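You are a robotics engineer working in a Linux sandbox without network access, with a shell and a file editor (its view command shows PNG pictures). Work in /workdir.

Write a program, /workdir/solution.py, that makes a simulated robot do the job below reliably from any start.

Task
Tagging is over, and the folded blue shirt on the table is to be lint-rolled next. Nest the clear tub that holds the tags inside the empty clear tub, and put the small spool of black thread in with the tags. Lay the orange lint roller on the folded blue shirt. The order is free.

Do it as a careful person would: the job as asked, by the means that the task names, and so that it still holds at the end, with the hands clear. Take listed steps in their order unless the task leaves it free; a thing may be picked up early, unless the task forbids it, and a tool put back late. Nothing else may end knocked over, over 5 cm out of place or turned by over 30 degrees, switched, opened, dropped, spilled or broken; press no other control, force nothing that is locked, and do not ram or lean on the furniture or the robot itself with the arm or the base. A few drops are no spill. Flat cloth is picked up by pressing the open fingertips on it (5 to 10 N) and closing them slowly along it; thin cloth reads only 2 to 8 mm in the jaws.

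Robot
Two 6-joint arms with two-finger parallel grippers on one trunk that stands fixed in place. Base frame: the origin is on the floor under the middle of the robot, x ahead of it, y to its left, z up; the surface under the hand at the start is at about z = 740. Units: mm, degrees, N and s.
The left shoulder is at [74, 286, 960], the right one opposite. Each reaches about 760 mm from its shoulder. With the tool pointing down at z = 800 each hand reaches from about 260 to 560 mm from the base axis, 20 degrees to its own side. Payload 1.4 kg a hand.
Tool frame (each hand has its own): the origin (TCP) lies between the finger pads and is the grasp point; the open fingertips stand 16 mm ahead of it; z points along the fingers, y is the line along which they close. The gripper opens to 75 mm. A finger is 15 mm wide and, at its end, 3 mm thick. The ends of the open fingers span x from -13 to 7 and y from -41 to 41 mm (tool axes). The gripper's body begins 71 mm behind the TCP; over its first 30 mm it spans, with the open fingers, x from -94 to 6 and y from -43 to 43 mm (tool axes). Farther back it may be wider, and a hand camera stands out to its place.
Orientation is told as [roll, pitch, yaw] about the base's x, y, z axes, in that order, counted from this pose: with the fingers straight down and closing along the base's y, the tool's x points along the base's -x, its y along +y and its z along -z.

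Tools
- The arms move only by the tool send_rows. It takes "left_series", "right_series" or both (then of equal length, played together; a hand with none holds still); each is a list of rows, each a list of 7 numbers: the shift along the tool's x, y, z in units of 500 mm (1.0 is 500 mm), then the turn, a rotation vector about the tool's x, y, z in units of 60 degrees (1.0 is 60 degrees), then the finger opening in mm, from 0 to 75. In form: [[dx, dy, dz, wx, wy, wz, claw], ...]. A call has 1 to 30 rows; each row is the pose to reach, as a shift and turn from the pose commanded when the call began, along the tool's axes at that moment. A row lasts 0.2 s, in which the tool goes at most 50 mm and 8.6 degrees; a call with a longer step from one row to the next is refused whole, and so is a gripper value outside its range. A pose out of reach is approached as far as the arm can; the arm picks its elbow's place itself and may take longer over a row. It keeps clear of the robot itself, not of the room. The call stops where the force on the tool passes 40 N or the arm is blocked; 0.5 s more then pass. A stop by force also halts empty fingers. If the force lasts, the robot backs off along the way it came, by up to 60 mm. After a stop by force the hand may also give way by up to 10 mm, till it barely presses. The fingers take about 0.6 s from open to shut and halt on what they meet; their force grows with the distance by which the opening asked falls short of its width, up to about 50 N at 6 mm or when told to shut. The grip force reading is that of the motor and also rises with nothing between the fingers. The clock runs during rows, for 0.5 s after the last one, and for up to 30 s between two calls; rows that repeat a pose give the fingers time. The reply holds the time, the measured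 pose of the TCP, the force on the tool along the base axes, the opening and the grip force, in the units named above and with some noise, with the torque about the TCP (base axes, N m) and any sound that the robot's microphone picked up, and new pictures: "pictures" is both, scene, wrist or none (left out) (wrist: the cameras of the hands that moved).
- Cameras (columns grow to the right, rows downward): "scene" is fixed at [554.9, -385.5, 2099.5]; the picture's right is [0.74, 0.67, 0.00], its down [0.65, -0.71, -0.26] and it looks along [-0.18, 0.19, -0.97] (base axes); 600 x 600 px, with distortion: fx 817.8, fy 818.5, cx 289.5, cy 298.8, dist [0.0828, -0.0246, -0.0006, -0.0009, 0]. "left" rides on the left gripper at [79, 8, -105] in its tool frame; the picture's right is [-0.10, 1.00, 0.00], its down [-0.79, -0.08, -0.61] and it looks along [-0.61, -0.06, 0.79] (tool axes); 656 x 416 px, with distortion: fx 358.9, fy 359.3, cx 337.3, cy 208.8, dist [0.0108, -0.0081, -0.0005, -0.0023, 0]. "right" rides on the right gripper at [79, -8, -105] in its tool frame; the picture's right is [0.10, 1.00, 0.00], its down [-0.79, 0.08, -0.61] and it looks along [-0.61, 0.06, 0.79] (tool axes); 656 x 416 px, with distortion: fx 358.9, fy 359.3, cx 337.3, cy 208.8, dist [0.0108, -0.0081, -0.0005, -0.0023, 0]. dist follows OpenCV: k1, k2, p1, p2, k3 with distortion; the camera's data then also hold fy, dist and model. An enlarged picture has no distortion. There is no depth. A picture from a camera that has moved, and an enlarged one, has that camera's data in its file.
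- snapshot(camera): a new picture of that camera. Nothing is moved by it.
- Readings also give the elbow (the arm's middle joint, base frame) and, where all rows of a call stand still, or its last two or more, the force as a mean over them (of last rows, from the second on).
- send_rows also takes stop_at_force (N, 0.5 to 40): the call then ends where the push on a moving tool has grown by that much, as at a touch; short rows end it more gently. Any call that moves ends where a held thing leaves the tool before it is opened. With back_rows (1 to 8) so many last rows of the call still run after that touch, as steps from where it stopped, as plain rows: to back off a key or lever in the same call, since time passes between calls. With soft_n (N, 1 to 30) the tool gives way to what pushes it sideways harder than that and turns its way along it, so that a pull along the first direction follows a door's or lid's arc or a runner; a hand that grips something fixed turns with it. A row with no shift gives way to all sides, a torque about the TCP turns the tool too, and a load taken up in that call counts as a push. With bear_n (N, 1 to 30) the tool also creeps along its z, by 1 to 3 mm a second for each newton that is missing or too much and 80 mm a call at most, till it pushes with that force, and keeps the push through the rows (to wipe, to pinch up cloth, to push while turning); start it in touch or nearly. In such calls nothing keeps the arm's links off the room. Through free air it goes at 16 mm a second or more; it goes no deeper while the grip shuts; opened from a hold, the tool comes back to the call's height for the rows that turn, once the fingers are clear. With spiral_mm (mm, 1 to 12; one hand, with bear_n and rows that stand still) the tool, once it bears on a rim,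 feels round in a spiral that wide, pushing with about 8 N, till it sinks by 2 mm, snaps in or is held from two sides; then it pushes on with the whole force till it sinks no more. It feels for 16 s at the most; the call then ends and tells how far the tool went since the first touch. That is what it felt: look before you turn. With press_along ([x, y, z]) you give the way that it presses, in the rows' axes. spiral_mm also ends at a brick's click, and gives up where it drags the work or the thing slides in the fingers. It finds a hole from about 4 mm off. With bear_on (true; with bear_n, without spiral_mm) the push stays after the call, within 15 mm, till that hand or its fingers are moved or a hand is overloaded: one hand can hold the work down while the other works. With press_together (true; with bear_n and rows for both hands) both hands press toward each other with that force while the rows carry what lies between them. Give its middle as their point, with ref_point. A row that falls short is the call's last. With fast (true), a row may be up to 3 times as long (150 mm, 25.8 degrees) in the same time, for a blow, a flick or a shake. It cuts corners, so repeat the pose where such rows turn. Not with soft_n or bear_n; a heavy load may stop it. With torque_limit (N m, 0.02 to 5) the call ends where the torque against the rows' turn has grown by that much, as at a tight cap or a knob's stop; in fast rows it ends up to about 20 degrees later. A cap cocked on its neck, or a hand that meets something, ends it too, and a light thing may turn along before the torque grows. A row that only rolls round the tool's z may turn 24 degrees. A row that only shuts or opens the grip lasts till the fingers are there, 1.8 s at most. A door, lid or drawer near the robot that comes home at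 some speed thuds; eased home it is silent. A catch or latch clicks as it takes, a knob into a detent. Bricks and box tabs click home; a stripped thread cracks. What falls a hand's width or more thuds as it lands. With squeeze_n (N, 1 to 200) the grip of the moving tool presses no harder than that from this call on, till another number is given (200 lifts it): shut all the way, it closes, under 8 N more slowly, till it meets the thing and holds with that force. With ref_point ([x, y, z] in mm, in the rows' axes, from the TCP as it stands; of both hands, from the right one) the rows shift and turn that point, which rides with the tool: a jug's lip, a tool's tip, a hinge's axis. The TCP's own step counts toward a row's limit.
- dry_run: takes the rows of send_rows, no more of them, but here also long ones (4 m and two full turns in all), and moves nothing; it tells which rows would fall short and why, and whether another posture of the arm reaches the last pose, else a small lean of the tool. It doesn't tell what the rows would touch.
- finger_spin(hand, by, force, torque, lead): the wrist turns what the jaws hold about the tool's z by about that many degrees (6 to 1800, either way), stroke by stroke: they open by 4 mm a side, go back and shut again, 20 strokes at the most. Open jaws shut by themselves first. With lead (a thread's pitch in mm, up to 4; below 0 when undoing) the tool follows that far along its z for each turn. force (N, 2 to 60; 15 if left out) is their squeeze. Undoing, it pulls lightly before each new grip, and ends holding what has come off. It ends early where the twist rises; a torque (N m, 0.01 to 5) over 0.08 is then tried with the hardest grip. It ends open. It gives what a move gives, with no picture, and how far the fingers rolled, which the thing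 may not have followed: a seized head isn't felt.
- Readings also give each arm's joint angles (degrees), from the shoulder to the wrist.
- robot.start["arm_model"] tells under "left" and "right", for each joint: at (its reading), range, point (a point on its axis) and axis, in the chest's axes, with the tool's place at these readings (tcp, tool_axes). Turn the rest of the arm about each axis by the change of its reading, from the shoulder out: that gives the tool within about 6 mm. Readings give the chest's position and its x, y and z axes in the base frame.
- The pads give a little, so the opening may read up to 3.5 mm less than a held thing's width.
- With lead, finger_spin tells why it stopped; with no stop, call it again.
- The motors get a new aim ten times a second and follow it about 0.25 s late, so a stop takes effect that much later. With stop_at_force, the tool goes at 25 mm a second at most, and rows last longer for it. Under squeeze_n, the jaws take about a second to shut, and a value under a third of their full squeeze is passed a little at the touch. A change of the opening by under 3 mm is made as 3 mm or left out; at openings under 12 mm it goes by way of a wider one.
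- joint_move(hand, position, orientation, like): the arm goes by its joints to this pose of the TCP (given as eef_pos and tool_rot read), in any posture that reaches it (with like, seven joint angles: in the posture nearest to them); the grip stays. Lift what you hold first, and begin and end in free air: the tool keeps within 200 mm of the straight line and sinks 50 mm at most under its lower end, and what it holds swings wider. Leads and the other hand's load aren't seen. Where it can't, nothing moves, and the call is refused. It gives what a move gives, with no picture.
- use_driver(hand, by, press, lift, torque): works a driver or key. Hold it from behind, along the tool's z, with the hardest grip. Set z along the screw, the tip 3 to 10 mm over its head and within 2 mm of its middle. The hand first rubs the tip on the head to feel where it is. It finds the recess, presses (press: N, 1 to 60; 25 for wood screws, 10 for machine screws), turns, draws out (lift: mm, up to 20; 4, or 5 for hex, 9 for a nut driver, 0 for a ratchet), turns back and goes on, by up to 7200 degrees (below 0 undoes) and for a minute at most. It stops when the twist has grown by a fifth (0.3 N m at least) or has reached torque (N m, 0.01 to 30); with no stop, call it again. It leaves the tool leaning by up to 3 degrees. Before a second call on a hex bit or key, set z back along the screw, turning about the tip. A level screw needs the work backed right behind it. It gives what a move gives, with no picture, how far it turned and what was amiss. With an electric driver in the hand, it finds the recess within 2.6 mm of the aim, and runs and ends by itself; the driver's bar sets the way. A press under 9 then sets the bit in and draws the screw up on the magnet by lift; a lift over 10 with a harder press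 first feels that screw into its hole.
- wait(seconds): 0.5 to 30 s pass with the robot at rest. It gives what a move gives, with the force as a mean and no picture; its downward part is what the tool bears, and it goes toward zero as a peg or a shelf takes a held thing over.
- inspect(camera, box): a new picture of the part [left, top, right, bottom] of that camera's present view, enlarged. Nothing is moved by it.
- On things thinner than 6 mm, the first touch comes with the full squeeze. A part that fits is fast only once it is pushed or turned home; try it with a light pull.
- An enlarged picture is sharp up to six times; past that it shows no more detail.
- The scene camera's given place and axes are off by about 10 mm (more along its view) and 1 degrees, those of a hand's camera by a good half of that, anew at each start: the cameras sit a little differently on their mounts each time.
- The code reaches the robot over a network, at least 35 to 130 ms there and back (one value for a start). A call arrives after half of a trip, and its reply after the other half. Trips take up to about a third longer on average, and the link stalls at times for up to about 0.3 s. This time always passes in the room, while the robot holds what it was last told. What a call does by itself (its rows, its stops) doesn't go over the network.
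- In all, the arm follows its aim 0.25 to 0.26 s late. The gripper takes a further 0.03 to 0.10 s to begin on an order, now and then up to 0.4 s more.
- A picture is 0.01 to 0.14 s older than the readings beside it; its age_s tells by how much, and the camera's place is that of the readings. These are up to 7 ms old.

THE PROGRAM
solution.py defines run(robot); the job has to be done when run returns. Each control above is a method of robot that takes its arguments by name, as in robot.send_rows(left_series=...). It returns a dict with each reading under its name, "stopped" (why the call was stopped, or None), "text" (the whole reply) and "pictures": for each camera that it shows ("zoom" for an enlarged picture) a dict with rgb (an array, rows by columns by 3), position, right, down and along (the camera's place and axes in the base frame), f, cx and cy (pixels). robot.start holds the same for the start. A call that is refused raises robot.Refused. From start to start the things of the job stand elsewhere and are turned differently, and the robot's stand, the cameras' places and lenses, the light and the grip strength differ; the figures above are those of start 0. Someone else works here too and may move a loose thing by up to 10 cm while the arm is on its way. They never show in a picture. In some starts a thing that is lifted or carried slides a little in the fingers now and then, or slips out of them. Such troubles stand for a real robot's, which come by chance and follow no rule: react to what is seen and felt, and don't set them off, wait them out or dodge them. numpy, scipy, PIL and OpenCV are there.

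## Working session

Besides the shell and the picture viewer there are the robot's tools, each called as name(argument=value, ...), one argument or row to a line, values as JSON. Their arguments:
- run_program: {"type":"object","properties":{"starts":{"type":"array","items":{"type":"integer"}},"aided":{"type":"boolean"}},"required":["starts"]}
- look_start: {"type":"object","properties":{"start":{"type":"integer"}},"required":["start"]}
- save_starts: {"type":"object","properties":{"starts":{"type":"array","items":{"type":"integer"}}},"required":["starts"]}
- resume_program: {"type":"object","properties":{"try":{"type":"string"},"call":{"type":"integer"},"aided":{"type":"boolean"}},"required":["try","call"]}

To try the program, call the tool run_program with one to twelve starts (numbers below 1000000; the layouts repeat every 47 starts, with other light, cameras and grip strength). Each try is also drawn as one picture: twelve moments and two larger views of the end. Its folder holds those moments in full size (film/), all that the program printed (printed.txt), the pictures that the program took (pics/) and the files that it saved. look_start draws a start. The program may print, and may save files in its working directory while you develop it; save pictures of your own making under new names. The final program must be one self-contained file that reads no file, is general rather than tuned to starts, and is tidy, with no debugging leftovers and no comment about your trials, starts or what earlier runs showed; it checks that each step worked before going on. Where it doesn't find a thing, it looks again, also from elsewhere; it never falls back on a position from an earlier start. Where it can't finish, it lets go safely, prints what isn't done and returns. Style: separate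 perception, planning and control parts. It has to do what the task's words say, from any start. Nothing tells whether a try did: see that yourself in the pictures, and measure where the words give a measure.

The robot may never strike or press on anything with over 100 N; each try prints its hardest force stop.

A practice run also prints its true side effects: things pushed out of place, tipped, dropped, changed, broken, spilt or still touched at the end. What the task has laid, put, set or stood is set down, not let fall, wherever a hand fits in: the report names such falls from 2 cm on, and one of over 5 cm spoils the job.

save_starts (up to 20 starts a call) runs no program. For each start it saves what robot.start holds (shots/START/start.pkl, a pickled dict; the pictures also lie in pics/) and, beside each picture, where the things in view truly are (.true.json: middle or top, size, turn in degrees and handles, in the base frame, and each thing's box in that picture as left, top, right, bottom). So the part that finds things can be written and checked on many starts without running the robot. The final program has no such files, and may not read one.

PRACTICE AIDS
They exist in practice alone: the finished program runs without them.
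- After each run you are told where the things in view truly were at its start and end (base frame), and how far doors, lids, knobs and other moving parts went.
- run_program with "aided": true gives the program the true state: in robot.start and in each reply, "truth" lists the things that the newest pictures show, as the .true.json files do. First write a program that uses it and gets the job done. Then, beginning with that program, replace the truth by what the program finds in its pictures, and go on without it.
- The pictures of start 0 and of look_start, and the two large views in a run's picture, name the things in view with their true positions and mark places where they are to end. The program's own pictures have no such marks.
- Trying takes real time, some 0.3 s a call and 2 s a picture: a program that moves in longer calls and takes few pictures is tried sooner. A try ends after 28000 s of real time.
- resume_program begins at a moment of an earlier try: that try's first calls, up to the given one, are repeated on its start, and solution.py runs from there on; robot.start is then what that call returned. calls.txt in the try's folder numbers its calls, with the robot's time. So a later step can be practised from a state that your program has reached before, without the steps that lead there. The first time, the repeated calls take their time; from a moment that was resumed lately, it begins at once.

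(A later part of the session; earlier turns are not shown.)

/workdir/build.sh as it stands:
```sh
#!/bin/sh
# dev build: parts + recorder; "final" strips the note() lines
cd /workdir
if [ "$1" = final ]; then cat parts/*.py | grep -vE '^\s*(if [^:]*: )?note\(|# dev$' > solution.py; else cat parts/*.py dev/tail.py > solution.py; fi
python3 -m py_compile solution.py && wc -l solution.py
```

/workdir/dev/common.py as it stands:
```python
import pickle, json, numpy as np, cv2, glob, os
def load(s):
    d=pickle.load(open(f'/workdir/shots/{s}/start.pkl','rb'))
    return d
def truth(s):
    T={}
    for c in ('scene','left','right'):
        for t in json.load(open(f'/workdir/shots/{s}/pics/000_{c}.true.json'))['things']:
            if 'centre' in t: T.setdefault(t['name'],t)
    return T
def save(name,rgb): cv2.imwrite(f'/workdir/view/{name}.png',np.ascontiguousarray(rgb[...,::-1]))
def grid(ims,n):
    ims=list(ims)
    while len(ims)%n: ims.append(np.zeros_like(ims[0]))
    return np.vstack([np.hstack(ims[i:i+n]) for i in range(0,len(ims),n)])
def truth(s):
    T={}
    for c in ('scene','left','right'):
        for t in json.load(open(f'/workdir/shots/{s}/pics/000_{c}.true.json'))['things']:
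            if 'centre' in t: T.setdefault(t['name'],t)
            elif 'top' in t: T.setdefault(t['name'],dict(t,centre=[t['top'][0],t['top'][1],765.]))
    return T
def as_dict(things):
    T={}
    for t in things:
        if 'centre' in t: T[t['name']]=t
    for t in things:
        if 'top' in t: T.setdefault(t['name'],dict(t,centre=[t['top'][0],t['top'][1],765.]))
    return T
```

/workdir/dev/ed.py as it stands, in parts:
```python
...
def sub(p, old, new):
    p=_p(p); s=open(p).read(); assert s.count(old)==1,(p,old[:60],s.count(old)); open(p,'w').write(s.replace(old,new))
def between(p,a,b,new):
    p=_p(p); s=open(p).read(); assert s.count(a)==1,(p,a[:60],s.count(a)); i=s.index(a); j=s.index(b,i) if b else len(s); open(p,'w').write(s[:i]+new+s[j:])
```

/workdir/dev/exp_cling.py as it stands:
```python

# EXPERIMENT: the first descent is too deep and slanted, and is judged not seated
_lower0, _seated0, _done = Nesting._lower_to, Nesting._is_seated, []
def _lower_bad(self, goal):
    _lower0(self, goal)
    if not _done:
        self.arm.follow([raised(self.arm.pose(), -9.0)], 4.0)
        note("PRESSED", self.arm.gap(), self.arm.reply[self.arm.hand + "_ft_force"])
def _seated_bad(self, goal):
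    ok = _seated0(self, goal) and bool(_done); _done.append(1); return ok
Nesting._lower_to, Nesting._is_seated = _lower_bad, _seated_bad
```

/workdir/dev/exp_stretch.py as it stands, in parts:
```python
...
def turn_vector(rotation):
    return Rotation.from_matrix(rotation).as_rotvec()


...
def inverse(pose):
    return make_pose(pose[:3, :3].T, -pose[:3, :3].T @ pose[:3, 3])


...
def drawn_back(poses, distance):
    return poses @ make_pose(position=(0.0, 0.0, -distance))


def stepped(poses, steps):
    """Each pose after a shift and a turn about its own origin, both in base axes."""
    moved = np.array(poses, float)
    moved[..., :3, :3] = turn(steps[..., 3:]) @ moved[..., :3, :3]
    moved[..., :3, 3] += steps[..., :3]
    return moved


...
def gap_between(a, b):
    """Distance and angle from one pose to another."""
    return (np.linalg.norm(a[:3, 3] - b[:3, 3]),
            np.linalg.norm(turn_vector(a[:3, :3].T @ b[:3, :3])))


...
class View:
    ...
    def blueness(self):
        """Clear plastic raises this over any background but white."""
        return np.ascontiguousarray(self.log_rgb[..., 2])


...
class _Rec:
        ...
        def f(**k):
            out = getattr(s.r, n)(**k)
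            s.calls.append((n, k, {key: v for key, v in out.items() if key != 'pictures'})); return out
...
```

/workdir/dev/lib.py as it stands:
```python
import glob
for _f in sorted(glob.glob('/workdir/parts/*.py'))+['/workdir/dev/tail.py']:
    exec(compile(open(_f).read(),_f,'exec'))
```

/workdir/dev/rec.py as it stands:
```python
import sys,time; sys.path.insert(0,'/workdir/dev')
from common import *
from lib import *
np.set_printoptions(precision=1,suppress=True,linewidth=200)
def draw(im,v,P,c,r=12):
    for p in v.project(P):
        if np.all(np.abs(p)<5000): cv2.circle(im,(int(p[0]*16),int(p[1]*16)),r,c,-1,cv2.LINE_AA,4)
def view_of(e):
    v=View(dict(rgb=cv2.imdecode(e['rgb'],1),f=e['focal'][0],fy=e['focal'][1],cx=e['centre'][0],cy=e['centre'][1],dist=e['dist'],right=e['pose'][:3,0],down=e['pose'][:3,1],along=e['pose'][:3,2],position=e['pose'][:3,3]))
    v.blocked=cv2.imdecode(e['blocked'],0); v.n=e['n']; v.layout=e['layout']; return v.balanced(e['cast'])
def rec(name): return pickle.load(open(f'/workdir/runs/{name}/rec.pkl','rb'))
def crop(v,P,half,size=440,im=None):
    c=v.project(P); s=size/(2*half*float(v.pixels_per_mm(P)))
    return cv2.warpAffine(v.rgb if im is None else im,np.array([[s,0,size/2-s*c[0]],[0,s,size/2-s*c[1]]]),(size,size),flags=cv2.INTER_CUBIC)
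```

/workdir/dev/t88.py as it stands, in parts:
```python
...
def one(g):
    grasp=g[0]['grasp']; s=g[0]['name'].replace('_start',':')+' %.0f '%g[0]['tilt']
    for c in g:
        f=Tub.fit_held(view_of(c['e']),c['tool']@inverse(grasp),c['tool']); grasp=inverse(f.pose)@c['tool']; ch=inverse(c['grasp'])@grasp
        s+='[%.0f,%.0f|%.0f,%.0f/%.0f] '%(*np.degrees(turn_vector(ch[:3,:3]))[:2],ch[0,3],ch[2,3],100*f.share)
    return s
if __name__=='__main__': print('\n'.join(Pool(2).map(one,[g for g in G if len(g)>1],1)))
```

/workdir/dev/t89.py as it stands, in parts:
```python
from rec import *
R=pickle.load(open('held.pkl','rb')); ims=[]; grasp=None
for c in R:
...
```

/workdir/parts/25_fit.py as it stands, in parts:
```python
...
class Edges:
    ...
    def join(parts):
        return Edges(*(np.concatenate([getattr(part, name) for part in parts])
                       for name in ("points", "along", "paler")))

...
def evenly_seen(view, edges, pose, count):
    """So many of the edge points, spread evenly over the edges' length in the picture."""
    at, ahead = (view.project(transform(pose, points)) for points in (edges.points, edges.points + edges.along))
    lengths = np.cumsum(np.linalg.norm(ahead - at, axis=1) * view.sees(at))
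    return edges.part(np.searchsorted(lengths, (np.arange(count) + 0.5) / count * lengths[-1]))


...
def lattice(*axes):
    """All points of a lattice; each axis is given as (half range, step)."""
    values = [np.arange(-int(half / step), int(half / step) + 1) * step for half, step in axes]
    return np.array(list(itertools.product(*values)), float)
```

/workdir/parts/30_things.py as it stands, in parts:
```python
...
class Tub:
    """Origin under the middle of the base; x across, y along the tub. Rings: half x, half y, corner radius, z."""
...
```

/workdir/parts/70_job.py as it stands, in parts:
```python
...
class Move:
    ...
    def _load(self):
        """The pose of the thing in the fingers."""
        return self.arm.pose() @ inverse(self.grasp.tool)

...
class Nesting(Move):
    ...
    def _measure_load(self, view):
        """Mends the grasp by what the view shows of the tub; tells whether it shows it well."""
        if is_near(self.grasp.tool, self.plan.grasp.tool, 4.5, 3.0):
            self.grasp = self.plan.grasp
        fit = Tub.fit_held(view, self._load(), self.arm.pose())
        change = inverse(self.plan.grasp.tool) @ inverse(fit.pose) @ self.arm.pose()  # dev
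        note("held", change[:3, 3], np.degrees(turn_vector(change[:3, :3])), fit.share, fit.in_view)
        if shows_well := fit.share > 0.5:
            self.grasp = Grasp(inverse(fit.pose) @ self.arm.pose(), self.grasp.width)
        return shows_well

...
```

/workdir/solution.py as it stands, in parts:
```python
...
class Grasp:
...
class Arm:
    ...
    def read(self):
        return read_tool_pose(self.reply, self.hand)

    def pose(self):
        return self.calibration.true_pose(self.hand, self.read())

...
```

```bash
cd /workdir; cat parts/25_fit.py; cat dev/ed.py
```

```text
# ======================================================================================
# Perception: fitting the edges of a known shape
# ======================================================================================

@dataclass
class Edges:
    """Points on a thing's edges, each with the edge's direction and the way to its paler side."""
    points: np.ndarray
    along: np.ndarray
    paler: np.ndarray

    @staticmethod
    def join(parts):
        return Edges(*(np.concatenate([getattr(part, name) for part in parts])
                       for name in ("points", "along", "paler")))

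    def part(self, index):
        return Edges(self.points[index], self.along[index], self.paler[index])

    def moved(self, pose):
        return Edges(transform(pose, self.points), self.along @ pose[:3, :3].T, self.paler @ pose[:3, :3].T)


@dataclass
class Fit:
    pose: np.ndarray
    share: float = 0.0      # of the edge points in view, the share that lies on an edge of the picture
    in_view: float = 0.0    # the share of the edge points that is in view


ON_TABLE = np.eye(6)[:, [0, 1, 5]]
UPRIGHT = np.eye(6)[:, [0, 1, 2, 5]]
FREE = np.eye(6)


def rounded_outline(half_x, half_y, radius, z, count):
    """Evenly spaced points of a rounded rectangle, with their outward normals."""
    core = np.array([half_x - radius, half_y - radius])
    angles = np.concatenate([np.linspace(k, k + 1, 24) for k in range(4)]) * np.pi / 2
    corners = np.repeat(core * [[1, 1], [-1, 1], [-1, -1], [1, -1]], 24, axis=0)
    path = corners + radius * np.stack([np.cos(angles), np.sin(angles)], axis=1)
    path, angles = np.vstack([path, path[:1]]), np.append(angles, 2 * np.pi)
    length = np.concatenate([[0.0], np.cumsum(np.linalg.norm(np.diff(path, axis=0), axis=1) + 1e-9)])
    at = (np.arange(count) + 0.5) / count * length[-1]
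    angles = np.interp(at, length, angles)
    points = np.stack([np.interp(at, length, path[:, 0]), np.interp(at, length, path[:, 1]), np.full(count, z)], axis=1)
    return points, np.stack([np.cos(angles), np.sin(angles), np.zeros(count)], axis=1)


def ring_edges(ring, count, pale_inside):
    points, outward = rounded_outline(*ring, count)
    return Edges(points, np.cross(UP, outward), -outward if pale_inside else outward)


def project_edges(view, edges, pose):
    """Pixels of the edge points, and their normals in the picture, pointing to the paler side."""
    pixels = view.project(transform(pose, edges.points))
    along = unit(view.project(transform(pose, edges.points + edges.along)) - pixels)
    paler = view.project(transform(pose, edges.points + edges.paler)) - pixels
    normals = np.stack([-along[:, 1], along[:, 0]], axis=1)
    return pixels, normals * np.sign(np.sum(normals * paler, axis=1))[:, None]


def evenly_seen(view, edges, pose, count):
    """So many of the edge points, spread evenly over the edges' length in the picture."""
    at, ahead = (view.project(transform(pose, points)) for points in (edges.points, edges.points + edges.along))
    lengths = np.cumsum(np.linalg.norm(ahead - at, axis=1) * view.sees(at))
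    return edges.part(np.searchsorted(lengths, (np.arange(count) + 0.5) / count * lengths[-1]))


def find_edges(view, image, edges, pose, reach_mm, least):
    """For each edge point, how far along its normal the picture grows paler, and how sharply."""
    pixels, normals = project_edges(view, edges, pose)
    scale = view.pixels_per_mm(transform(pose, edges.points))
    reach = np.maximum(reach_mm * scale, 2.0)
    offsets = reach[:, None] * np.linspace(-1, 1, 21)
    sideways = np.stack([-normals[:, 1], normals[:, 0]], axis=1)[:, None]
    spots = pixels[:, None] + offsets[..., None] * normals[:, None]
    half = np.clip(0.6 * scale, 1.0, 2.0)[:, None, None] * normals[:, None]
    rise = np.mean([sample(image, spots + side * sideways + half) - sample(image, spots + side * sideways - half)
                    for side in (-2.0, 0.0, 2.0)], axis=0)
    peaks = (rise[:, 1:-1] >= rise[:, :-2]) & (rise[:, 1:-1] > rise[:, 2:])
    liking = np.where(peaks, np.minimum(rise[:, 1:-1], 4 * least), 0.0) * (1 - 0.6 * np.linspace(-0.9, 0.9, 19) ** 2)
    index, best = np.arange(len(pixels)), 1 + np.argmax(liking, axis=1)
    before, at, after = (rise[index, best + k] for k in (-1, 0, 1))
    between = np.clip(0.5 * (after - before) / np.maximum(2 * at - before - after, 1e-6), -0.5, 0.5)
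    visible = view.sees(pixels, 4) & view.sees(spots[:, 0]) & view.sees(spots[:, -1])
    found = visible & (liking.max(axis=1) > 0) & (at > least)
    return pixels, normals, offsets[index, best] + between * reach / 10, reach, visible, found


def fit_edges(view, image, shape, pose, freedom=ON_TABLE, reaches=(4.0, 3.0, 2.0, 1.5, 1.5), least=0.05):
    """Moves the pose till the edges of `shape(pose)` lie on the image's.

    The columns of `freedom` are the steps that it may take; the shorter one is, the more it is held back.
    """
    steps = freedom.T * [1.0, 1.0, 1.0, 0.01, 0.01, 0.01]
    total = np.zeros(len(steps))
    for reach_mm in reaches:
        edges = shape(pose)
        pixels, normals, offsets, reach, _, found = find_edges(view, image, edges, pose, reach_mm, least)
        if found.sum() < 12:
            return Fit(pose)
        motions = [view.project(transform(stepped(pose, step), edges.points)) - pixels for step in steps]
        slopes = np.sum(np.array(motions) * normals, axis=2).T[found]
        change, weight = np.zeros(len(steps)), np.ones(len(slopes))
        for _ in range(4):
            weighted = slopes * weight[:, None]
            change = np.linalg.solve(weighted.T @ slopes + 0.05 * np.eye(len(steps)),
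                                     weighted.T @ offsets[found] - 0.05 * total)
            weight = 1 / (1 + ((offsets[found] - slopes @ change) / (0.25 * reach[found])) ** 2) ** 1.5
        pose, total = stepped(pose, change @ steps), total + change
    _, _, offsets, reach, visible, found = find_edges(view, image, shape(pose), pose, 1.5, least)
    close = found & (np.abs(offsets) < 0.6 * reach)
    return Fit(pose, close.sum() / max(visible.sum(), 1), visible.mean())


def edge_evidence(view, image, edges, poses, blur_px, cap):
    """For many poses at once: the mean capped rise of the image across the edges."""
    smooth = blur(image, blur_px)
    rises = np.dstack(np.gradient(smooth)[::-1]) * (2.5 * blur_px)
    scores = []
    for chunk in np.array_split(np.asarray(poses), max(1, len(poses) * len(edges.points) // 150000)):
        local = inverse(view.pose) @ chunk
        at, ahead, paler = (view.pixels(points @ local[:, :3, :3].transpose(0, 2, 1) + local[:, None, :3, 3])
                            for points in (edges.points, edges.points + edges.along, edges.points + edges.paler))
        normals = unit((ahead - at)[..., ::-1] * [-1, 1])
        normals *= np.sign(np.sum(normals * (paler - at), axis=-1, keepdims=True))
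        rise = np.clip(np.sum(sample(rises, at) * normals, axis=-1) / cap, -0.5, 1.0)
        visible = view.sees(at)
        scores.append((rise * visible).sum(axis=1) / np.maximum(visible.sum(axis=1), 0.3 * len(edges.points)))
    return np.concatenate(scores)


def poses_around(pose, shifts, turns=((0.0, 0.0, 0.0),)):
    """The pose with every combination of the given shifts and turns about its own origin."""
    shifts = np.asarray(shifts, float)
    poses = np.tile(np.eye(4), (len(turns), len(shifts), 1, 1))
    poses[:, :, :3, :3] = (turn(np.asarray(turns, float)) @ pose[:3, :3])[:, None]
    poses[:, :, :3, 3] = pose[:3, 3] + shifts
    return poses.reshape(-1, 4, 4)


def lattice(*axes):
    """All points of a lattice; each axis is given as (half range, step)."""
    values = [np.arange(-int(half / step), int(half / step) + 1) * step for half, step in axes]
    return np.array(list(itertools.product(*values)), float)

import os; os.chdir('/workdir/parts')
def _p(p): return p if p.endswith('.py') else p+'.py'
def sub(p, old, new):
    p=_p(p); s=open(p).read(); assert s.count(old)==1,(p,old[:60],s.count(old)); open(p,'w').write(s.replace(old,new))
def between(p,a,b,new):
    p=_p(p); s=open(p).read(); assert s.count(a)==1,(p,a[:60],s.count(a)); i=s.index(a); j=s.index(b,i) if b else len(s); open(p,'w').write(s[:i]+new+s[j:])
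```

```bash
cd /workdir; cat parts/50_plan.py
```

```text
# ======================================================================================
# Planning: room for the hand
# ======================================================================================

@dataclass
class Block:
    """A prism on a rounded rectangle (half x, half y, corner radius); with a `wall` it is hollow."""
    pose: np.ndarray
    outline: tuple
    height: float
    wall: float = np.inf

    def distances(self, points):
        """How far the points lie beside the block, and how far above its top."""
        local = transform(inverse(self.pose), points)
        beside = rounded_distance(local[..., 0], local[..., 1], *self.outline)
        return np.maximum(beside, -beside - self.wall), local[..., 2] - self.height


def clearance(points, blocks):
    return min((np.maximum(*block.distances(points)).min() for block in blocks), default=np.inf)


def tub_blocks(pose):
    return [Block(pose, Tub.FLANGE_OUT[:3], Tub.HEIGHT, 12.0)]


def spool_blocks(pose):
    radius, top = (Spool.RADIUS, Spool.HALF) if Spool.stands(pose) else (24.0, Spool.RADIUS)
    return [Block(make_pose(position=pose[:3, 3]), (radius,) * 3, top)]


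def roller_blocks(pose):
    parts = ((23.0, (47.0, 59.0, 20.0), 47.0), (110.0, (40.0, 15.0, 2.0), 47.0), (171.0, (22.0, 15.0, 8.0), 30.0))
    return [Block(pose @ flat_pose(x, 0.0, 0.0, 0.0), outline, height) for x, outline, height in parts]


def platform_blocks(base):
    return [Block(base @ flat_pose(*Platform.MIDDLE, 0.0, 0.0), (*Platform.HALF, 1.0), Platform.TOP)]


BLOCKS = {"tag tub": tub_blocks, "empty tub": tub_blocks, "spool": spool_blocks, "roller": roller_blocks}


def blocks_of(layout, names):
    return [block for name in names if name in layout and name in BLOCKS for block in BLOCKS[name](layout[name])]


def cargo_of(layout, name):
    """The things that go along when this one is moved."""
    return {"spool"} if name == "tag tub" and "spool" in layout and spool_is_with_tags(layout) else set()


HAND_BULK = np.vstack([lattice((50, 25), (43, 21.5), (15, 15)) + [-44, 0, -86],
                       lattice((50, 50), (52, 52), (20, 20)) + [-44, 0, -145],
                       lattice((14, 14), (22, 22), (15, 15)) + [79, 0, -105],
                       lattice((12, 12), (15, 15), (0, 1)) + [38, 0, -96]])


def finger_points(opening):
    return np.vstack([line for side in (-1, 1) for line in finger_lines(opening, side)])


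def stand_off(tools):
    """Where the hand takes its last look before a grasp, and where it goes back to after letting go."""
    return drawn_back(tools, 60.0)


# ======================================================================================
# Planning: how each thing is held and where it may go
# ======================================================================================

@dataclass
class Grasp:
    tool: np.ndarray        # the tool's pose in the thing's own frame
    width: float            # of what lies between the pads
    cost: float = 0.0
    slack: float = 9.0      # a wider gap than this allows means that the fingers have caught something else

    def opening(self):
        return self.width + 24.0

    def holds_at(self, gap):
        return gap > max(1.2, self.width - 9.0)


def tool_pose(position, yaw=0.0, tilt=0.0, lean=0.0, pad=(0.0, 0.0)):
    """A tool pose with the pads' point (x, z) at `position`; `lean` turns about the closing line, `tilt` slants it."""
    rotation = turn([0.0, 0.0, yaw]) @ FINGERS_DOWN @ turn([tilt, 0.0, 0.0]) @ turn([0.0, lean, 0.0])
    return make_pose(rotation, position - rotation @ [pad[0], 0.0, pad[1]])


def lowest_pad_point(lean):
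    return FINGER_PAD[np.argmax(FINGER_PAD @ [-np.sin(lean), np.cos(lean)])]


LEANS = rad(np.arange(-40, 41, 8))


def tub_grasps(pose):
    """One wall is pinched across its flange and its ledge, which keeps the tub from swinging in the fingers.

    What lies in a leaning tub has slid to its low end, so a pinch toward the high end costs more.
    """
    slant, depth, grasps = rad(13), 19.0, []
    long_walls = [(side, along, 60.3, 58.0, abs(along) / 15) for side in (-90, 90) for along in (0, -15, 15, -30, 30)]
    short_walls = [(side, 0, 87.3, 31.0, 3.0) for side in (0, 180)]
    for (side, along, out, straight, cost), way, lean in itertools.product(long_walls + short_walls, (1, -1), LEANS):
        tips = np.array([along, out - depth * np.sin(slant), Tub.HEIGHT - depth * np.cos(slant)])
        tool = tool_pose(tips, (1 - way) * np.pi / 2, way * slant, lean, lowest_pad_point(lean))
        fingers = transform(tool, finger_points(0.0))
        if np.abs(fingers[fingers[:, 2] < Tub.HEIGHT + 4.0, 0]).max() < straight:
            wall = flat_pose(0.0, 0.0, rad(side), 0.0)
            uphill = max(along * (pose @ wall)[2, 0], 0.0)
            grasps.append(Grasp(wall @ tool, 5.5, cost + (lean / rad(20)) ** 2 + uphill, 2.5))
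    return grasps


def spool_grasps(pose):
    if Spool.stands(pose):
        return [Grasp(tool_pose(5.0 * UP, yaw, 0.0, lean, (-3.0, 1.0)), 2 * Spool.RADIUS, (lean / rad(25)) ** 2)
                for yaw, lean in itertools.product(rad(np.arange(0, 360, 15)), LEANS)]
    from_table = inverse(Spool.lying(0.0, 0.0, 0.0, 0.0))
    return [Grasp(from_table @ tool_pose(4.0 * UP, quarter * np.pi / 2, 0.0, lean, lowest_pad_point(lean)),
                  2 * (Spool.HALF if quarter % 2 else Spool.RADIUS), (lean / rad(20)) ** 2 + 2.0 * (quarter % 2))
            for quarter, lean in itertools.product(range(4), LEANS)]


def roller_grasps(_):
    """By the handle if the arm reaches it, else by the fork's band; never by the sticky roll."""
    grasps, yaws = [], (0.0, np.pi)
    for x, yaw, tilt, lean, depth in itertools.product((94.0, 104.0, 114.0, 124.0), yaws, rad(np.arange(-55, 56, 11)),
                                                       rad(np.arange(-48, 49, 12)), (8.0, 0.0)):
        cost = (tilt / rad(35)) ** 2 + (lean / rad(30)) ** 2 + (x - 94.0) / 20 + (8.0 - depth) / 8
        grasp = Grasp(tool_pose(Roller.on_axis(x, 0.0), yaw, tilt, lean, (-4.0, -depth)), 26.0, cost)
        fingers = transform(grasp.tool, finger_points(grasp.width))
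        if fingers[fingers[:, 2] < 50.0, 0].min() > Roller.NECK:
            grasps.append(grasp)
    for index, side, yaw, lean in itertools.product((3, 4, 5, 6), (1, -1), yaws, rad(np.arange(-48, 49, 8))):
        before, at, after = Roller.FORK[index - 1:index + 2] * [1, side]
        tool = tool_pose([*at, 23.0], yaw + np.arctan2(*(after - before)[::-1]), 0.0, lean, lowest_pad_point(lean))
        grasp = Grasp(tool, 5.0, 5.0 + (lean / rad(30)) ** 2)
        fingers = transform(tool, finger_points(grasp.opening()))
        if np.hypot(fingers[:, 0], fingers[:, 2] - Roller.RADIUS).min() > Roller.RADIUS + 4.0:
            grasps.append(grasp)
    return grasps


GRASPS = {"tag tub": tub_grasps, "empty tub": tub_grasps, "spool": spool_grasps, "roller": roller_grasps}


def resting_pose(name, pose):
    """The thing's pose when it rests at the origin in the way it does now."""
    if name != "spool":
        return np.eye(4)
    return Spool.standing(0.0, 0.0, 0.0) if Spool.stands(pose) else Spool.lying(0.0, 0.0, 0.0, 0.0)


def spool_goals(layout):
    rest = resting_pose("spool", layout["spool"])
    return [(layout["tag tub"] @ flat_pose(x, y, yaw, Tub.TAGS_Z) @ rest, (x / 10) ** 2 + (y / 20) ** 2)
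            for x, y, _ in lattice((14, 14), (36, 18), (0, 1)) for yaw in rad(np.arange(0, 360, 15))]


def tub_goals(layout):
    """Just above the seat, where the outer fingertip comes to the lower tub's rim."""
    return [(layout["empty tub"] @ flat_pose(0.0, 0.0, yaw, Tub.NESTED_RISE + 4.5), 0.0) for yaw in (0.0, np.pi)]


def roller_goals(layout):
    shirt, goals = layout["shirt"], []
    for (x, y, _), yaw in itertools.product(lattice((30, 10), (30, 10), (0, 1)), rad(np.arange(0, 360, 10))):
        pose = flat_pose(*(shirt.middle() + [x, y]), yaw, Shirt.TOP) @ flat_pose(-Roller.MIDDLE, 0.0, 0.0, 0.0)
        depth = shirt.depth_of(transform(pose, Roller.FEET)).min()
        if depth > 12.0:
            goals.append((pose, (max(40.0 - depth, 0.0) / 10) ** 2 + (np.hypot(x, y) / 20) ** 2))
    return goals


def table_goals(name, pose, target, is_bare):
    """Places on the bare table, between the thing and its target, to rest it for another grasp."""
    middle, rest, goals = 0.6 * pose[:2, 3] + 0.4 * target, resting_pose(name, pose), []
    for (x, y, _), yaw in itertools.product(lattice((160, 40), (160, 40), (0, 1)), rad(np.arange(0, 360, 30))):
        goal = flat_pose(*(middle + [x, y]), yaw) @ rest
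        if is_bare(transform(goal, BODIES[name])).all():
            goals.append((goal, (np.hypot(x, y) / 80) ** 2))
    return goals


def nearby_goals(name, home, platform, is_bare):
    """Places clear of the platform that the thing can be slid to; if at all possible it stays near its home."""
    goals = []
    for x, y, degrees in lattice((88, 4), (88, 4), (25, 12.5)):
        goal = stepped(home, np.array([x, y, 0.0, 0.0, 0.0, rad(degrees)]))
        body = transform(goal, BODIES[name])
        if 9.0 < (room := clearance(body, platform)) < 35.0 and is_bare(body).mean() > 0.8:
            shift = np.hypot(x, y)
            goals.append((goal, shift / 40 + max(shift - 43.5, 0.0) + (max(24.0 - room, 0.0) / 6) ** 2))
    return goals


# ======================================================================================
# Planning: moving a thing
# ======================================================================================

@dataclass
class Plan:
    hand: str
    grasp: Grasp
    goal: np.ndarray        # the thing's pose when set down
    path: list              # the tool's poses from above the start to above the goal


class Planner:
    """Chooses hand, grasp, goal and path for one thing among the others.

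    `least_margin` is how far the arm stays from its limits; `room` scales the gaps that the hand keeps at a grasp.
    """

    PLATFORM_ROOM = 5.0

    def __init__(self, calibration, layout, name, target, least_margin=3.0, room=1.0):
        self.calibration, self.name, self.least_margin, self.room = calibration, name, least_margin, room
        cargo = cargo_of(layout, name)
        self.cargo, self.target = blocks_of(layout, cargo), blocks_of(layout, [target])
        self.others = blocks_of(layout, set(layout) - {name, target} - cargo)
        self.platform = platform_blocks(calibration.base())

    def is_caught(self, pose):
        """Whether the thing, lying there, is too near the platform to be lifted."""
        return clearance(transform(pose, BODIES[self.name]), self.platform) < self.PLATFORM_ROOM

    def _reach_cost(self, hand, tools):
        """Grows toward the arm's limits; infinite where the tool can't come to these poses and leave them."""
        lifted = tools.copy()
        lifted[..., 2, 3] += 75.0 if self.target else 52.0
        margin = self.calibration.margin(hand, [tools, lifted, stand_off(tools)]).min(axis=0)
        return np.where(margin > self.least_margin, (np.maximum(18.0 - margin, 0.0) / 8) ** 2, np.inf)

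    def _hand_fits(self, grasp, thing, cargo=()):
        """Whether the open hand can come straight to its grasp of the thing and touch nothing on the way."""
        tool = thing @ grasp.tool
        tools = np.linspace(tool, stand_off(tool), 4)
        fingers, bulk = placed(tools, finger_points(grasp.opening())), placed(tools, HAND_BULK)
        gaps = ((fingers[..., 2].min() - TABLE_Z, 3.0), (bulk[..., 2].min() - TABLE_Z, 18.0),
                (clearance(bulk, BLOCKS[self.name](thing) + self.target + self.others), 14.0),
                (clearance(fingers, self.others + self.platform), 9.0),
                (clearance(fingers, [*self.target, *cargo]), 3.5))
        return all(gap > least * self.room for gap, least in gaps) and clearance(bulk, self.platform) > 19.0

    def hover(self, hand, tool):
        """A pose over the tool's stand-off that is high enough to swing to, or None."""
        near = stand_off(tool)
        lowest = transform(near, np.vstack([HAND_BULK, finger_points(WIDE_OPEN)]))[:, 2].min()
        inward = unit(np.append(self.calibration.kinematics[hand].base - near[:2, 3], 0.0))
        poses = np.array([shifted(near, max(TABLE_Z + 120.0 - lowest, 20.0) * UP + distance * inward)
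                          for distance in (0.0, 25.0, 50.0, 80.0, -30.0)])
        margins = self.calibration.margin(hand, poses)
        return poses[np.argmax(np.minimum(margins, 15.0))] if margins.max() > self.least_margin else None

    def _lifts(self, points):
        """For the points of hand and load at each step of a way: how high it takes to clear what lies near.

        The roller goes higher than the rest, as its roll may droop.
        """
        floor = TABLE_Z + (52.0 if self.name == "roller" else 32.0)
        lifts = np.maximum(floor - points[..., 2].min(axis=1), np.linspace(0.0, 25.0, len(points)))
        for blocks, berth in ((self.others, 35.0), (self.target, 90.0)):
            for beside, above in (block.distances(points) for block in blocks):
                lifts = np.maximum(lifts, np.where(beside < berth, 25.0 - above, 0.0).max(axis=1))
        return maximum_filter1d(lifts, 3, mode="nearest")

    def _keeps_off_platform(self, tools, grasp):
        """Whether hand and load have room on this way; the load may come no nearer than it is at either end."""
        rooms = [clearance(load, self.platform) for load in placed(tools @ inverse(grasp.tool), BODIES[self.name])]
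        return (min(rooms) > min(20.0, rooms[0], rooms[-1]) - 1.5
                and clearance(placed(tools, HAND_BULK), self.platform) > 19.0)

    def _path(self, hand, grasp, start, goal):
        """Tool poses that carry the thing no higher than it takes, in a bow round the platform if need be; or None."""
        for bow in (0.0, 50.0, 100.0):
            things = np.array([start] + legs(start, goal, 22.0, rad(6.0)))
            things[:, 0, 3] += bow * np.sin(np.linspace(0.0, np.pi, len(things)))
            tools = things @ grasp.tool
            lifts = self._lifts(np.concatenate([placed(things, BODIES[self.name]), placed(tools, HAND_BULK),
                                                placed(tools, finger_points(grasp.width))], axis=1))
            if lifts is None:
                break
            tools[:, 2, 3] += lifts
            if self._keeps_off_platform(tools, grasp):
                steady = np.abs(np.diff(self.calibration.kinematics[hand].solve(tools)[0], axis=0)).max() < rad(40)
                in_reach = self.calibration.margin(hand, tools).min() > self.least_margin - 1.0
                return list(tools) if steady and in_reach else None
        return None

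    def lookout(self, hand, grasp, tool, view, camera, points):
        """A way from the tool's pose, up and aside, to where its camera sees most of the points past the load."""
        def merit(shift):
            seen = view.sees(view.project(points, shifted(camera, shift)))
            return seen.mean() - np.linalg.norm(shift[:2]) / 700.0

        load, above = np.vstack([HAND_BULK, transform(inverse(grasp.tool), BODIES[self.name])]), raised(tool, 12.0)
        for shift in sorted(lattice((150, 30), (150, 30), (0, 1)) + 12.0 * UP, key=merit, reverse=True):
            way = np.linspace(above, shifted(tool, shift), 5)
            if (self.calibration.margin(hand, way).min() > self.least_margin and self._keeps_off_platform(way, grasp)
                    and clearance(placed(way, load), self.others) > 20.0
                    and clearance(transform(way[-1], load), self.platform) > 20.0):
                return [above, way[-1]] if shift[:2].any() else []
        return []

    def _goal_costs(self, hand, grasp, start, goals):
        poses, costs = np.array([pose for pose, _ in goals]), np.array([cost for _, cost in goals])
        return self._reach_cost(hand, poses @ grasp.tool) + costs + (angles_to(poses, start) / rad(120)) ** 2

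    def free(self, goals):
        """Those goals at which the thing keeps off the others and the platform."""
        return [(pose, cost) for pose, cost in goals
                if clearance(transform(pose, BODIES[self.name]), self.others) > 10.0 and not self.is_caught(pose)]

    def delivery(self, hand, grasp, start, goals):
        """The best plan that brings the thing, held by this grasp, to one of the goals; or None."""
        costs = self._goal_costs(hand, grasp, start, goals) if goals else np.zeros(0)
        for index in np.argsort(costs)[:min(25, np.isfinite(costs).sum())]:
            goal = goals[index][0]
            path = self._hand_fits(grasp, goal) and self._path(hand, grasp, start, goal)
            if path and self.hover(hand, goal @ grasp.tool) is not None:
                return Plan(hand, grasp, goal, path)
        return None

    def plans(self, start, goals):
        """Ways to bring the thing from where it rests to one of the goals, the best first."""
        grasps, goals = GRASPS[self.name](start), self.free(goals)
        options, tools = [], start @ np.array([grasp.tool for grasp in grasps])
        for hand in HANDS if goals else ():
            costs = self._reach_cost(hand, tools) + [grasp.cost for grasp in grasps]
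            likely = np.argsort(costs)[:np.isfinite(costs).sum()]
            fitting = (index for index in likely if self._hand_fits(grasps[index], start, self.cargo))
            for index in itertools.islice(fitting, 200):
                options.append((costs[index] + self._goal_costs(hand, grasps[index], start, goals).min(), hand, index))
        for cost, hand, index in sorted(options):
            if np.isfinite(cost) and self.hover(hand, tools[index]) is not None:
                plan = self.delivery(hand, grasps[index], start, goals)
                if plan:
                    plan.cost = cost  # dev
                    yield plan


class SlidePlanner(Planner):
    """Plans ways on which the thing stays on the table."""

    def _lifts(self, points):
        return np.full(len(points), -1.0) if clearance(points, self.others) > 4.0 else None
```

```bash
cd /workdir/dev; cat > e1.py <<'EOF'
from ed import *
between('30_things','''    @staticmethod
    def fit_held(view, pose, tool):''','''            edges = evenly_seen(''','''    @staticmethod
    def fit_held(view, pose, tool, slide, swing):
        """Fits a tub in the fingers, where it may have slid and swung about the pinch by so many mm and degrees."""
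        image, pinch = view.blueness(), drawn_back(tool, -10.0)
        in_pinch, step = inverse(pinch) @ pose, np.zeros(6)
        for offsets, blur_px in ((lattice((slide, 2), (0, 1), (slide, 2), (swing, 1.5), (0.7 * swing, 1.5), (0, 1)), 3.0),
                                 (lattice((1, 1), (1, 1), (1, 1), (1, 0.5), (1, 0.5), (2, 1)), 2.0)):
''')
EOF
python3 e1.py; cat > t90.py <<'EOF'
# near-planned fit against the tracked free fit
from rec import *
from multiprocessing import Pool
R=pickle.load(open('held.pkl','rb')); G=[]
for c in R:
    if c['first']: G.append([])
    G[-1].append(c)
def txt(c,f,tool):
    ch=inverse(c['grasp'])@inverse(f.pose)@tool
    return '%.0f,%.0f|%.0f,%.0f/%.0f'%(*np.degrees(turn_vector(ch[:3,:3]))[:2],ch[0,3],ch[2,3],100*f.share)
def one(g):
    rng=np.random.default_rng(1)
    grasp=g[0]['grasp']; s=g[0]['name'].replace('_start',':')+' %.0f '%g[0]['tilt']
    for c in g:
        v=view_of(c['e']); tool=c['tool']@stepped(np.eye(4),np.r_[rng.normal(0,.7,3),rng.normal(0,.004,3)])
        n=Tub.fit_held(v,tool@inverse(c['grasp']),tool,4,3); f=Tub.fit_held(v,tool@inverse(grasp),tool,6,27)
        b=f if f.share>n.share+.1 else n
        grasp=inverse(b.pose)@tool
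        s+='[%s %s%s] '%(txt(c,n,tool),'>>' if b is f else '',txt(c,f,tool) if gap_between(f.pose,n.pose)[0]>2.5 or b is f else '')
    return s
if __name__=='__main__': print('\n'.join(Pool(2).map(one,[g for g in G if len(g)>1],1)))
EOF
time python3 t90.py
```

```text
020:17 34 [0,-0|1,3/92 ] [1,-0|1,2/82 ] [1,-0|0,1/80 ] [0,0|0,2/76 ] 
020:24 20 [-0,1|1,1/95 ] [0,0|2,0/99 ] [0,0|1,-1/99 ] [0,0|2,-1/96 ] 
020:25 13 [-0,0|3,3/87 ] [-0,0|2,1/82 ] [1,-0|3,2/88 ] [0,1|2,-0/88 ] 
020:27 13 [0,0|1,2/89 ] [0,0|0,2/89 ] [-0,0|2,-0/91 -0,-0|-0,2/82] [-0,-3|0,-1/91 ] 
020:28 15 [0,-1|-1,1/92 ] [0,-1|-1,-1/88 ] [-1,-1|-2,-4/97 ] [-0,-0|-2,-3/94 ] 
020:6 15 [-1,-0|0,-1/76 ] [-1,0|-1,-1/75 ] [-2,-0|0,-1/73 ] [-1,-2|-1,1/75 ] 
021:29 20 [-1,1|1,2/90 ] [-1,0|2,2/92 ] [-1,0|1,1/87 ] [0,1|2,-0/95 ] 
023:30 30 [0,1|0,0/91 ] [1,2|0,-0/94 ] [2,2|-1,1/97 ] [1,1|2,0/93 2,3|-4,2/94] 
023:32 27 [0,-0|0,1/94 ] [2,3|-4,-2/94 ] [2,3|-3,-5/90 3,3|-5,-1/92] [-0,2|4,0/50 >>5,4|-4,-4/89] [1,3|4,-1/53 >>6,3|-7,-2/93] [-1,1|-2,-2/54 >>6,3|-2,-3/97] [3,-1|-1,-1/47 >>9,5|-6,-5/94] [1,-3|-3,0/51 >>9,5|-5,-3/96] [3,-2|-1,-2/41 >>9,5|-4,-2/96] [0,-1|-1,-1/35 >>13,6|-6,-4/97] [-2,-1|-1,1/34 >>13,7|-6,-4/94] [4,2|-2,-3/52 >>9,7|-5,-3/96] [4,2|-4,-1/45 >>8,7|-6,-2/97] 
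023:32 27 [0,-0|1,0/98 ] [0,-0|1,-1/94 ] [1,-0|1,-0/91 ] [0,-0|0,-1/91 ] 
023:37 14 [-1,0|-4,0/87 ] [-1,-0|-2,-1/91 ] [-1,-0|-4,-1/95 -1,-1|-1,-2/90] [-2,1|-2,4/48 >>-1,-8|-3,0/90] [-0,0|-1,1/49 >>-1,-8|-4,-0/91] [1,0|2,1/47 >>-1,-8|-3,2/88] [1,-1|1,1/46 >>-1,-8|-3,1/93] [0,0|1,1/46 >>-2,-8|-4,3/86] 
023:39 15 [1,2|3,-1/82 ] [-0,1|5,2/88 ] [-0,1|5,0/89 ] [-1,1|4,1/88 -0,1|6,-2/86] 
024:50 13 [0,-0|-2,0/86 ] [1,-1|-1,0/88 ] [1,-1|-1,-0/93 ] [0,-0|-1,-3/93 ] 
024:51 13 [-0,0|1,1/85 ] [2,2|3,1/80 ] [1,3|1,-1/83 ] [1,3|3,-1/91 ] 
024:54 15 [1,1|1,2/87 ] [0,1|1,3/93 ] [0,0|2,2/94 ] [0,2|0,1/81 ] 
024:56 42 [-0,-0|1,3/78 ] [0,-0|-3,-1/64 ] [1,1|-3,0/71 ] [0,1|-3,1/70 ] 
024:57 15 [-1,1|1,1/76 ] [-0,1|1,-1/88 ] [0,1|1,-2/88 ] [1,1|3,-1/88 -0,0|2,-0/96] 
024:61 42 [-2,0|-4,1/67 ] [0,-0|-2,-2/74 ] [-0,-0|-2,-2/64 ] [-1,-0|-3,-1/70 ] 
024:73 15 [0,-0|-1,1/90 ] [1,-1|-2,1/88 ] [1,-1|-1,0/86 ] [1,-1|-1,0/89 ] 
024:85 42 [-0,-1|-3,-1/75 ] [-0,-1|-3,-0/80 ] [0,-1|-4,-1/72 ] [-3,1|-3,1/73 ] [-1,1|-4,-1/77 ] [-0,1|-1,-0/67 ] 
025:61 42 [-0,1|1,-4/68 ] [0,-1|-2,-0/67 ] [-1,-0|-2,-0/66 ] [-1,0|-2,1/72 ] [-1,-0|-4,1/72 ] [-0,-0|-0,0/69 ] [0,-1|-1,-1/69 ] [-0,-0|-1,-2/70 ] 
025:66 13 [1,-1|-2,-1/99 ] [2,-2|-1,-1/97 ] [2,-2|-1,-2/95 ] [2,-2|0,-2/99 ] [3,-2|-3,1/97 2,-2|-1,-2/98] [3,-1|-0,-0/95 ] [3,-2|-3,1/97 ] [2,-1|-1,-2/98 ] 
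025:85 42 [-1,-0|-1,-0/77 ] [-1,-1|-4,-1/62 ] [-1,-1|-4,-2/69 ] [-1,-1|-4,-2/59 ] [-2,-1|-5,-2/58 ] [-1,-1|-2,-1/61 ] [-1,-1|-4,-2/64 ] [-2,-1|-4,-2/65 ] [-2,-1|-3,-1/64 ] [-2,-1|-3,-2/68 -3,-3|-5,2/58] [-1,-1|-4,-2/70 ] [-2,-0|-4,-2/67 ] [-2,-0|-4,-2/65 ] [-1,-0|-4,-1/77 ] 
025:85 20 [-1,-2|-3,0/90 ] [-1,-2|-3,-0/99 ] [-0,-2|-1,-2/97 -1,-2|-4,-0/98] [-0,-2|-3,-3/90 ] 
real	1m46.065s
user	3m13.628s
sys	0m8.121s
```

```bash
cd /workdir/dev; cat > e2.py <<'EOF'
from ed import *
between('70_job','''        """Mends the grasp by what the view shows of the tub; tells whether it shows it well."""''','''        change = inverse(self.plan''','''        """Mends the grasp by what the view shows of the tub; tells whether it shows it well.

        The tub is taken to have left its planned seat in the fingers only if that explains the view clearly better.
        """
        tool = self.arm.pose()
        fit = Tub.fit_held(view, tool @ inverse(self.plan.grasp.tool), tool, 4.0, 3.0)
        if fit.share < 0.85 and (shifted_fit := Tub.fit_held(view, self._load(), tool, 6.0, 27.0)).share > fit.share + 0.15:
            fit = shifted_fit
''')
sub('70_job','''        if fit.share < 0.85 and (shifted_fit := Tub.fit_held(view, self._load(), tool, 6.0, 27.0)).share > fit.share + 0.15:
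            fit = shifted_fit
''','''        if fit.share < 0.85:
            swung = Tub.fit_held(view, self._load(), tool, 6.0, 27.0)
            fit = swung if swung.share > fit.share + 0.15 else fit
''')
sub('70_job','''            self.grasp = Grasp(inverse(fit.pose) @ self.arm.pose(), self.grasp.width)''','''            self.grasp = Grasp(inverse(fit.pose) @ tool, self.grasp.width)''')
sub('30_things','''        for offsets, blur_px in ((lattice((slide, 2), (0, 1), (slide, 2), (swing, 1.5), (0.7 * swing, 1.5), (0, 1)), 3.0),
                                 (lattice((1, 1), (1, 1), (1, 1), (1, 0.5), (1, 0.5), (2, 1)), 2.0)):
''','''        rough = lattice((slide, 2), (0, 1), (slide, 2), (swing, 1.5), (0.7 * swing, 1.5), (0, 1))
        for offsets, blur_px in ((rough, 3.0), (lattice((1, 1), (1, 1), (1, 1), (1, 0.5), (1, 0.5), (2, 1)), 2.0)):
''')
EOF
python3 e2.py; cd ..; sed -n '/def _measure_load(self, view):/,/def _check_lift/p' parts/70_job.py | tail -22; ./build.sh; cat dev/exp_cling.py >> solution.py; python3 -c "import ast;ast.parse(open('solution.py').read())"
```

```text
    def _measure_load(self, view):
        """A small thing is taken to sit in the fingers as planned."""

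    def _check_lift(self):
    def _measure_load(self, view):
        """Mends the grasp by what the view shows of the tub; tells whether it shows it well.

        The tub is taken to have left its planned seat in the fingers only if that explains the view clearly better.
        """
        tool = self.arm.pose()
        fit = Tub.fit_held(view, tool @ inverse(self.plan.grasp.tool), tool, 4.0, 3.0)
        if fit.share < 0.85:
            swung = Tub.fit_held(view, self._load(), tool, 6.0, 27.0)
            fit = swung if swung.share > fit.share + 0.15 else fit
        change = inverse(self.plan.grasp.tool) @ inverse(fit.pose) @ self.arm.pose()  # dev
        note("held", change[:3, 3], np.degrees(turn_vector(change[:3, :3])), fit.share, fit.in_view)
        if shows_well := fit.share > 0.5:
            self.grasp = Grasp(inverse(fit.pose) @ tool, self.grasp.width)
        return shows_well

    def _check_lift(self):
2650 solution.py
```

run_program(
  starts=[85,48],
)

```text
start 85: the program ran to its end; ended at 336 s after 210 calls; force stops 0; side effects: none; picture: runs/026_start85/film.png
truly, at the start (base frame, mm): tag tub middle [466.0, -179.0, 765.0], turned -86.0 degrees; lower plastic tub top [538.0, 119.0, 742.0], turned -148.0 degrees; thread spool middle [321.0, -188.0, 761.0], turned -37.0 degrees; tag tub top [466.0, -179.0, 742.0], turned -86.0 degrees; lint roller middle [704.0, -174.0, 763.0], turned 97.0 degrees; folded blue shirt middle [453.0, -531.0, 742.0], its own corners [[560.0, -487.0, 741.0], [568.0, -539.0, 741.0], [534.0, -443.0, 742.0], [558.0, -588.0, 743.0]], 30% lying open; length of tag string middle [406.0, -189.0, 744.0]; tag string middle [419.0, -154.0, 746.0]; strung black hang tag middle [443.0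, -181.0, 747.0], turned -1.0 degrees; bare black tag card middle [455.0, -191.0, 743.0], turned -86.0 degrees; bare black tag card middle [461.0, -191.0, 745.0], turned -86.0 degrees; strung brown hang tag middle [477.0, -178.0, 747.0], turned 179.0 degrees; bare black tag card middle [484.0, -189.0, 746.0], turned -87.0 degrees; tag string middle [505.0, -208.0, 748.0]; hank of tag string middle [520.0, -166.0, 753.0]; lower plastic tub middle [538.0, 119.0, 765.0], turned -148.0 degrees
truly, at the end (base frame, mm): tag tub middle [535.0, 114.0, 781.0], turned -150.0 degrees; lower plastic tub top [536.0, 113.0, 742.0], turned -150.0 degrees; thread spool middle [537.0, 109.0, 785.0], turned -103.0 degrees; tag tub top [535.0, 114.0, 758.0], turned -150.0 degrees; lint roller middle [454.0, -529.0, 765.0], turned 95.0 degrees; folded blue shirt middle [453.0, -531.0, 742.0], its own corners [[559.0, -487.0, 741.0], [568.0, -539.0, 741.0], [534.0, -443.0, 742.0], [558.0, -588.0, 743.0]], 30% lying open; sticky roll middle [369.0, -536.0, 767.0], turned to -1.6 degrees (shut 0.0, open 360.0); shirt button middle [400.0, -540.0, 744.0], turned -80.0 degrees
truly, parts that move: sticky roll turns from 0 (shut) to 360 (open) degrees: -5.9 at the start, -5.9 to 11.3 on the way, -1.6 at the end
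The job is done.
real 984 s, cpu 175 s

start 48: the program ran to its end; ended at 414 s after 282 calls; force stops 0; side effects: none; picture: runs/026_start48/film.png
truly, at the start (base frame, mm): tag tub middle [500.0, -40.0, 765.0], turned -90.0 degrees; lower plastic tub top [545.0, 269.0, 742.0], turned 27.0 degrees; thread spool middle [356.0, -68.0, 761.0], turned 2.0 degrees; tag tub top [500.0, -40.0, 742.0], turned -90.0 degrees; lint roller middle [625.0, -213.0, 763.0], turned -86.0 degrees; folded blue shirt middle [503.0, -431.0, 742.0], its own corners [[610.0, -387.0, 741.0], [618.0, -439.0, 741.0], [584.0, -343.0, 742.0], [608.0, -488.0, 743.0]], 30% lying open; length of tag string middle [440.0, -45.0, 744.0]; tag string middle [455.0, -11.0, 746.0]; strung black hang tag middle [477.0, -40.0, 747.0], turned -5.0 degrees; bare black tag card middle [488.0, -52.0, 743.0], turned -90.0 degrees; strung brown hang tag middle [511.0, -40.0, 747.0], turned 175.0 degrees; bare black tag card middle [517.0, -52.0, 746.0], turned -91.0 degrees; tag string middle [537.0, -72.0, 748.0]; hank of tag string middle [555.0, -31.0, 753.0]; shirt button middle [450.0, -439.0, 744.0], turned -81.0 degrees; lower plastic tub middle [545.0, 269.0, 765.0], turned 27.0 degrees
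truly, at the end (base frame, mm): tag tub middle [541.0, 288.0, 781.0], turned -153.0 degrees; lower plastic tub top [542.0, 288.0, 742.0], turned 28.0 degrees; thread spool middle [534.0, 282.0, 785.0], turned -63.0 degrees; tag tub top [541.0, 288.0, 758.0], turned -153.0 degrees; lint roller middle [508.0, -430.0, 766.0], turned -100.0 degrees; folded blue shirt middle [503.0, -431.0, 742.0], its own corners [[610.0, -387.0, 741.0], [618.0, -439.0, 741.0], [584.0, -343.0, 742.0], [608.0, -488.0, 743.0]], 30% lying open; shirt button middle [451.0, -440.0, 744.0], turned -81.0 degrees
truly, parts that move: sticky roll turns from 0 (shut) to 360 (open) degrees: -6 at the start, -56 to -6 on the way, -56 at the end
Trouble: the tag tub doesn't go into its seat.
Trouble: the tag tub isn't seen where it was.
The job is done.
real 1182 s, cpu 168 s
```

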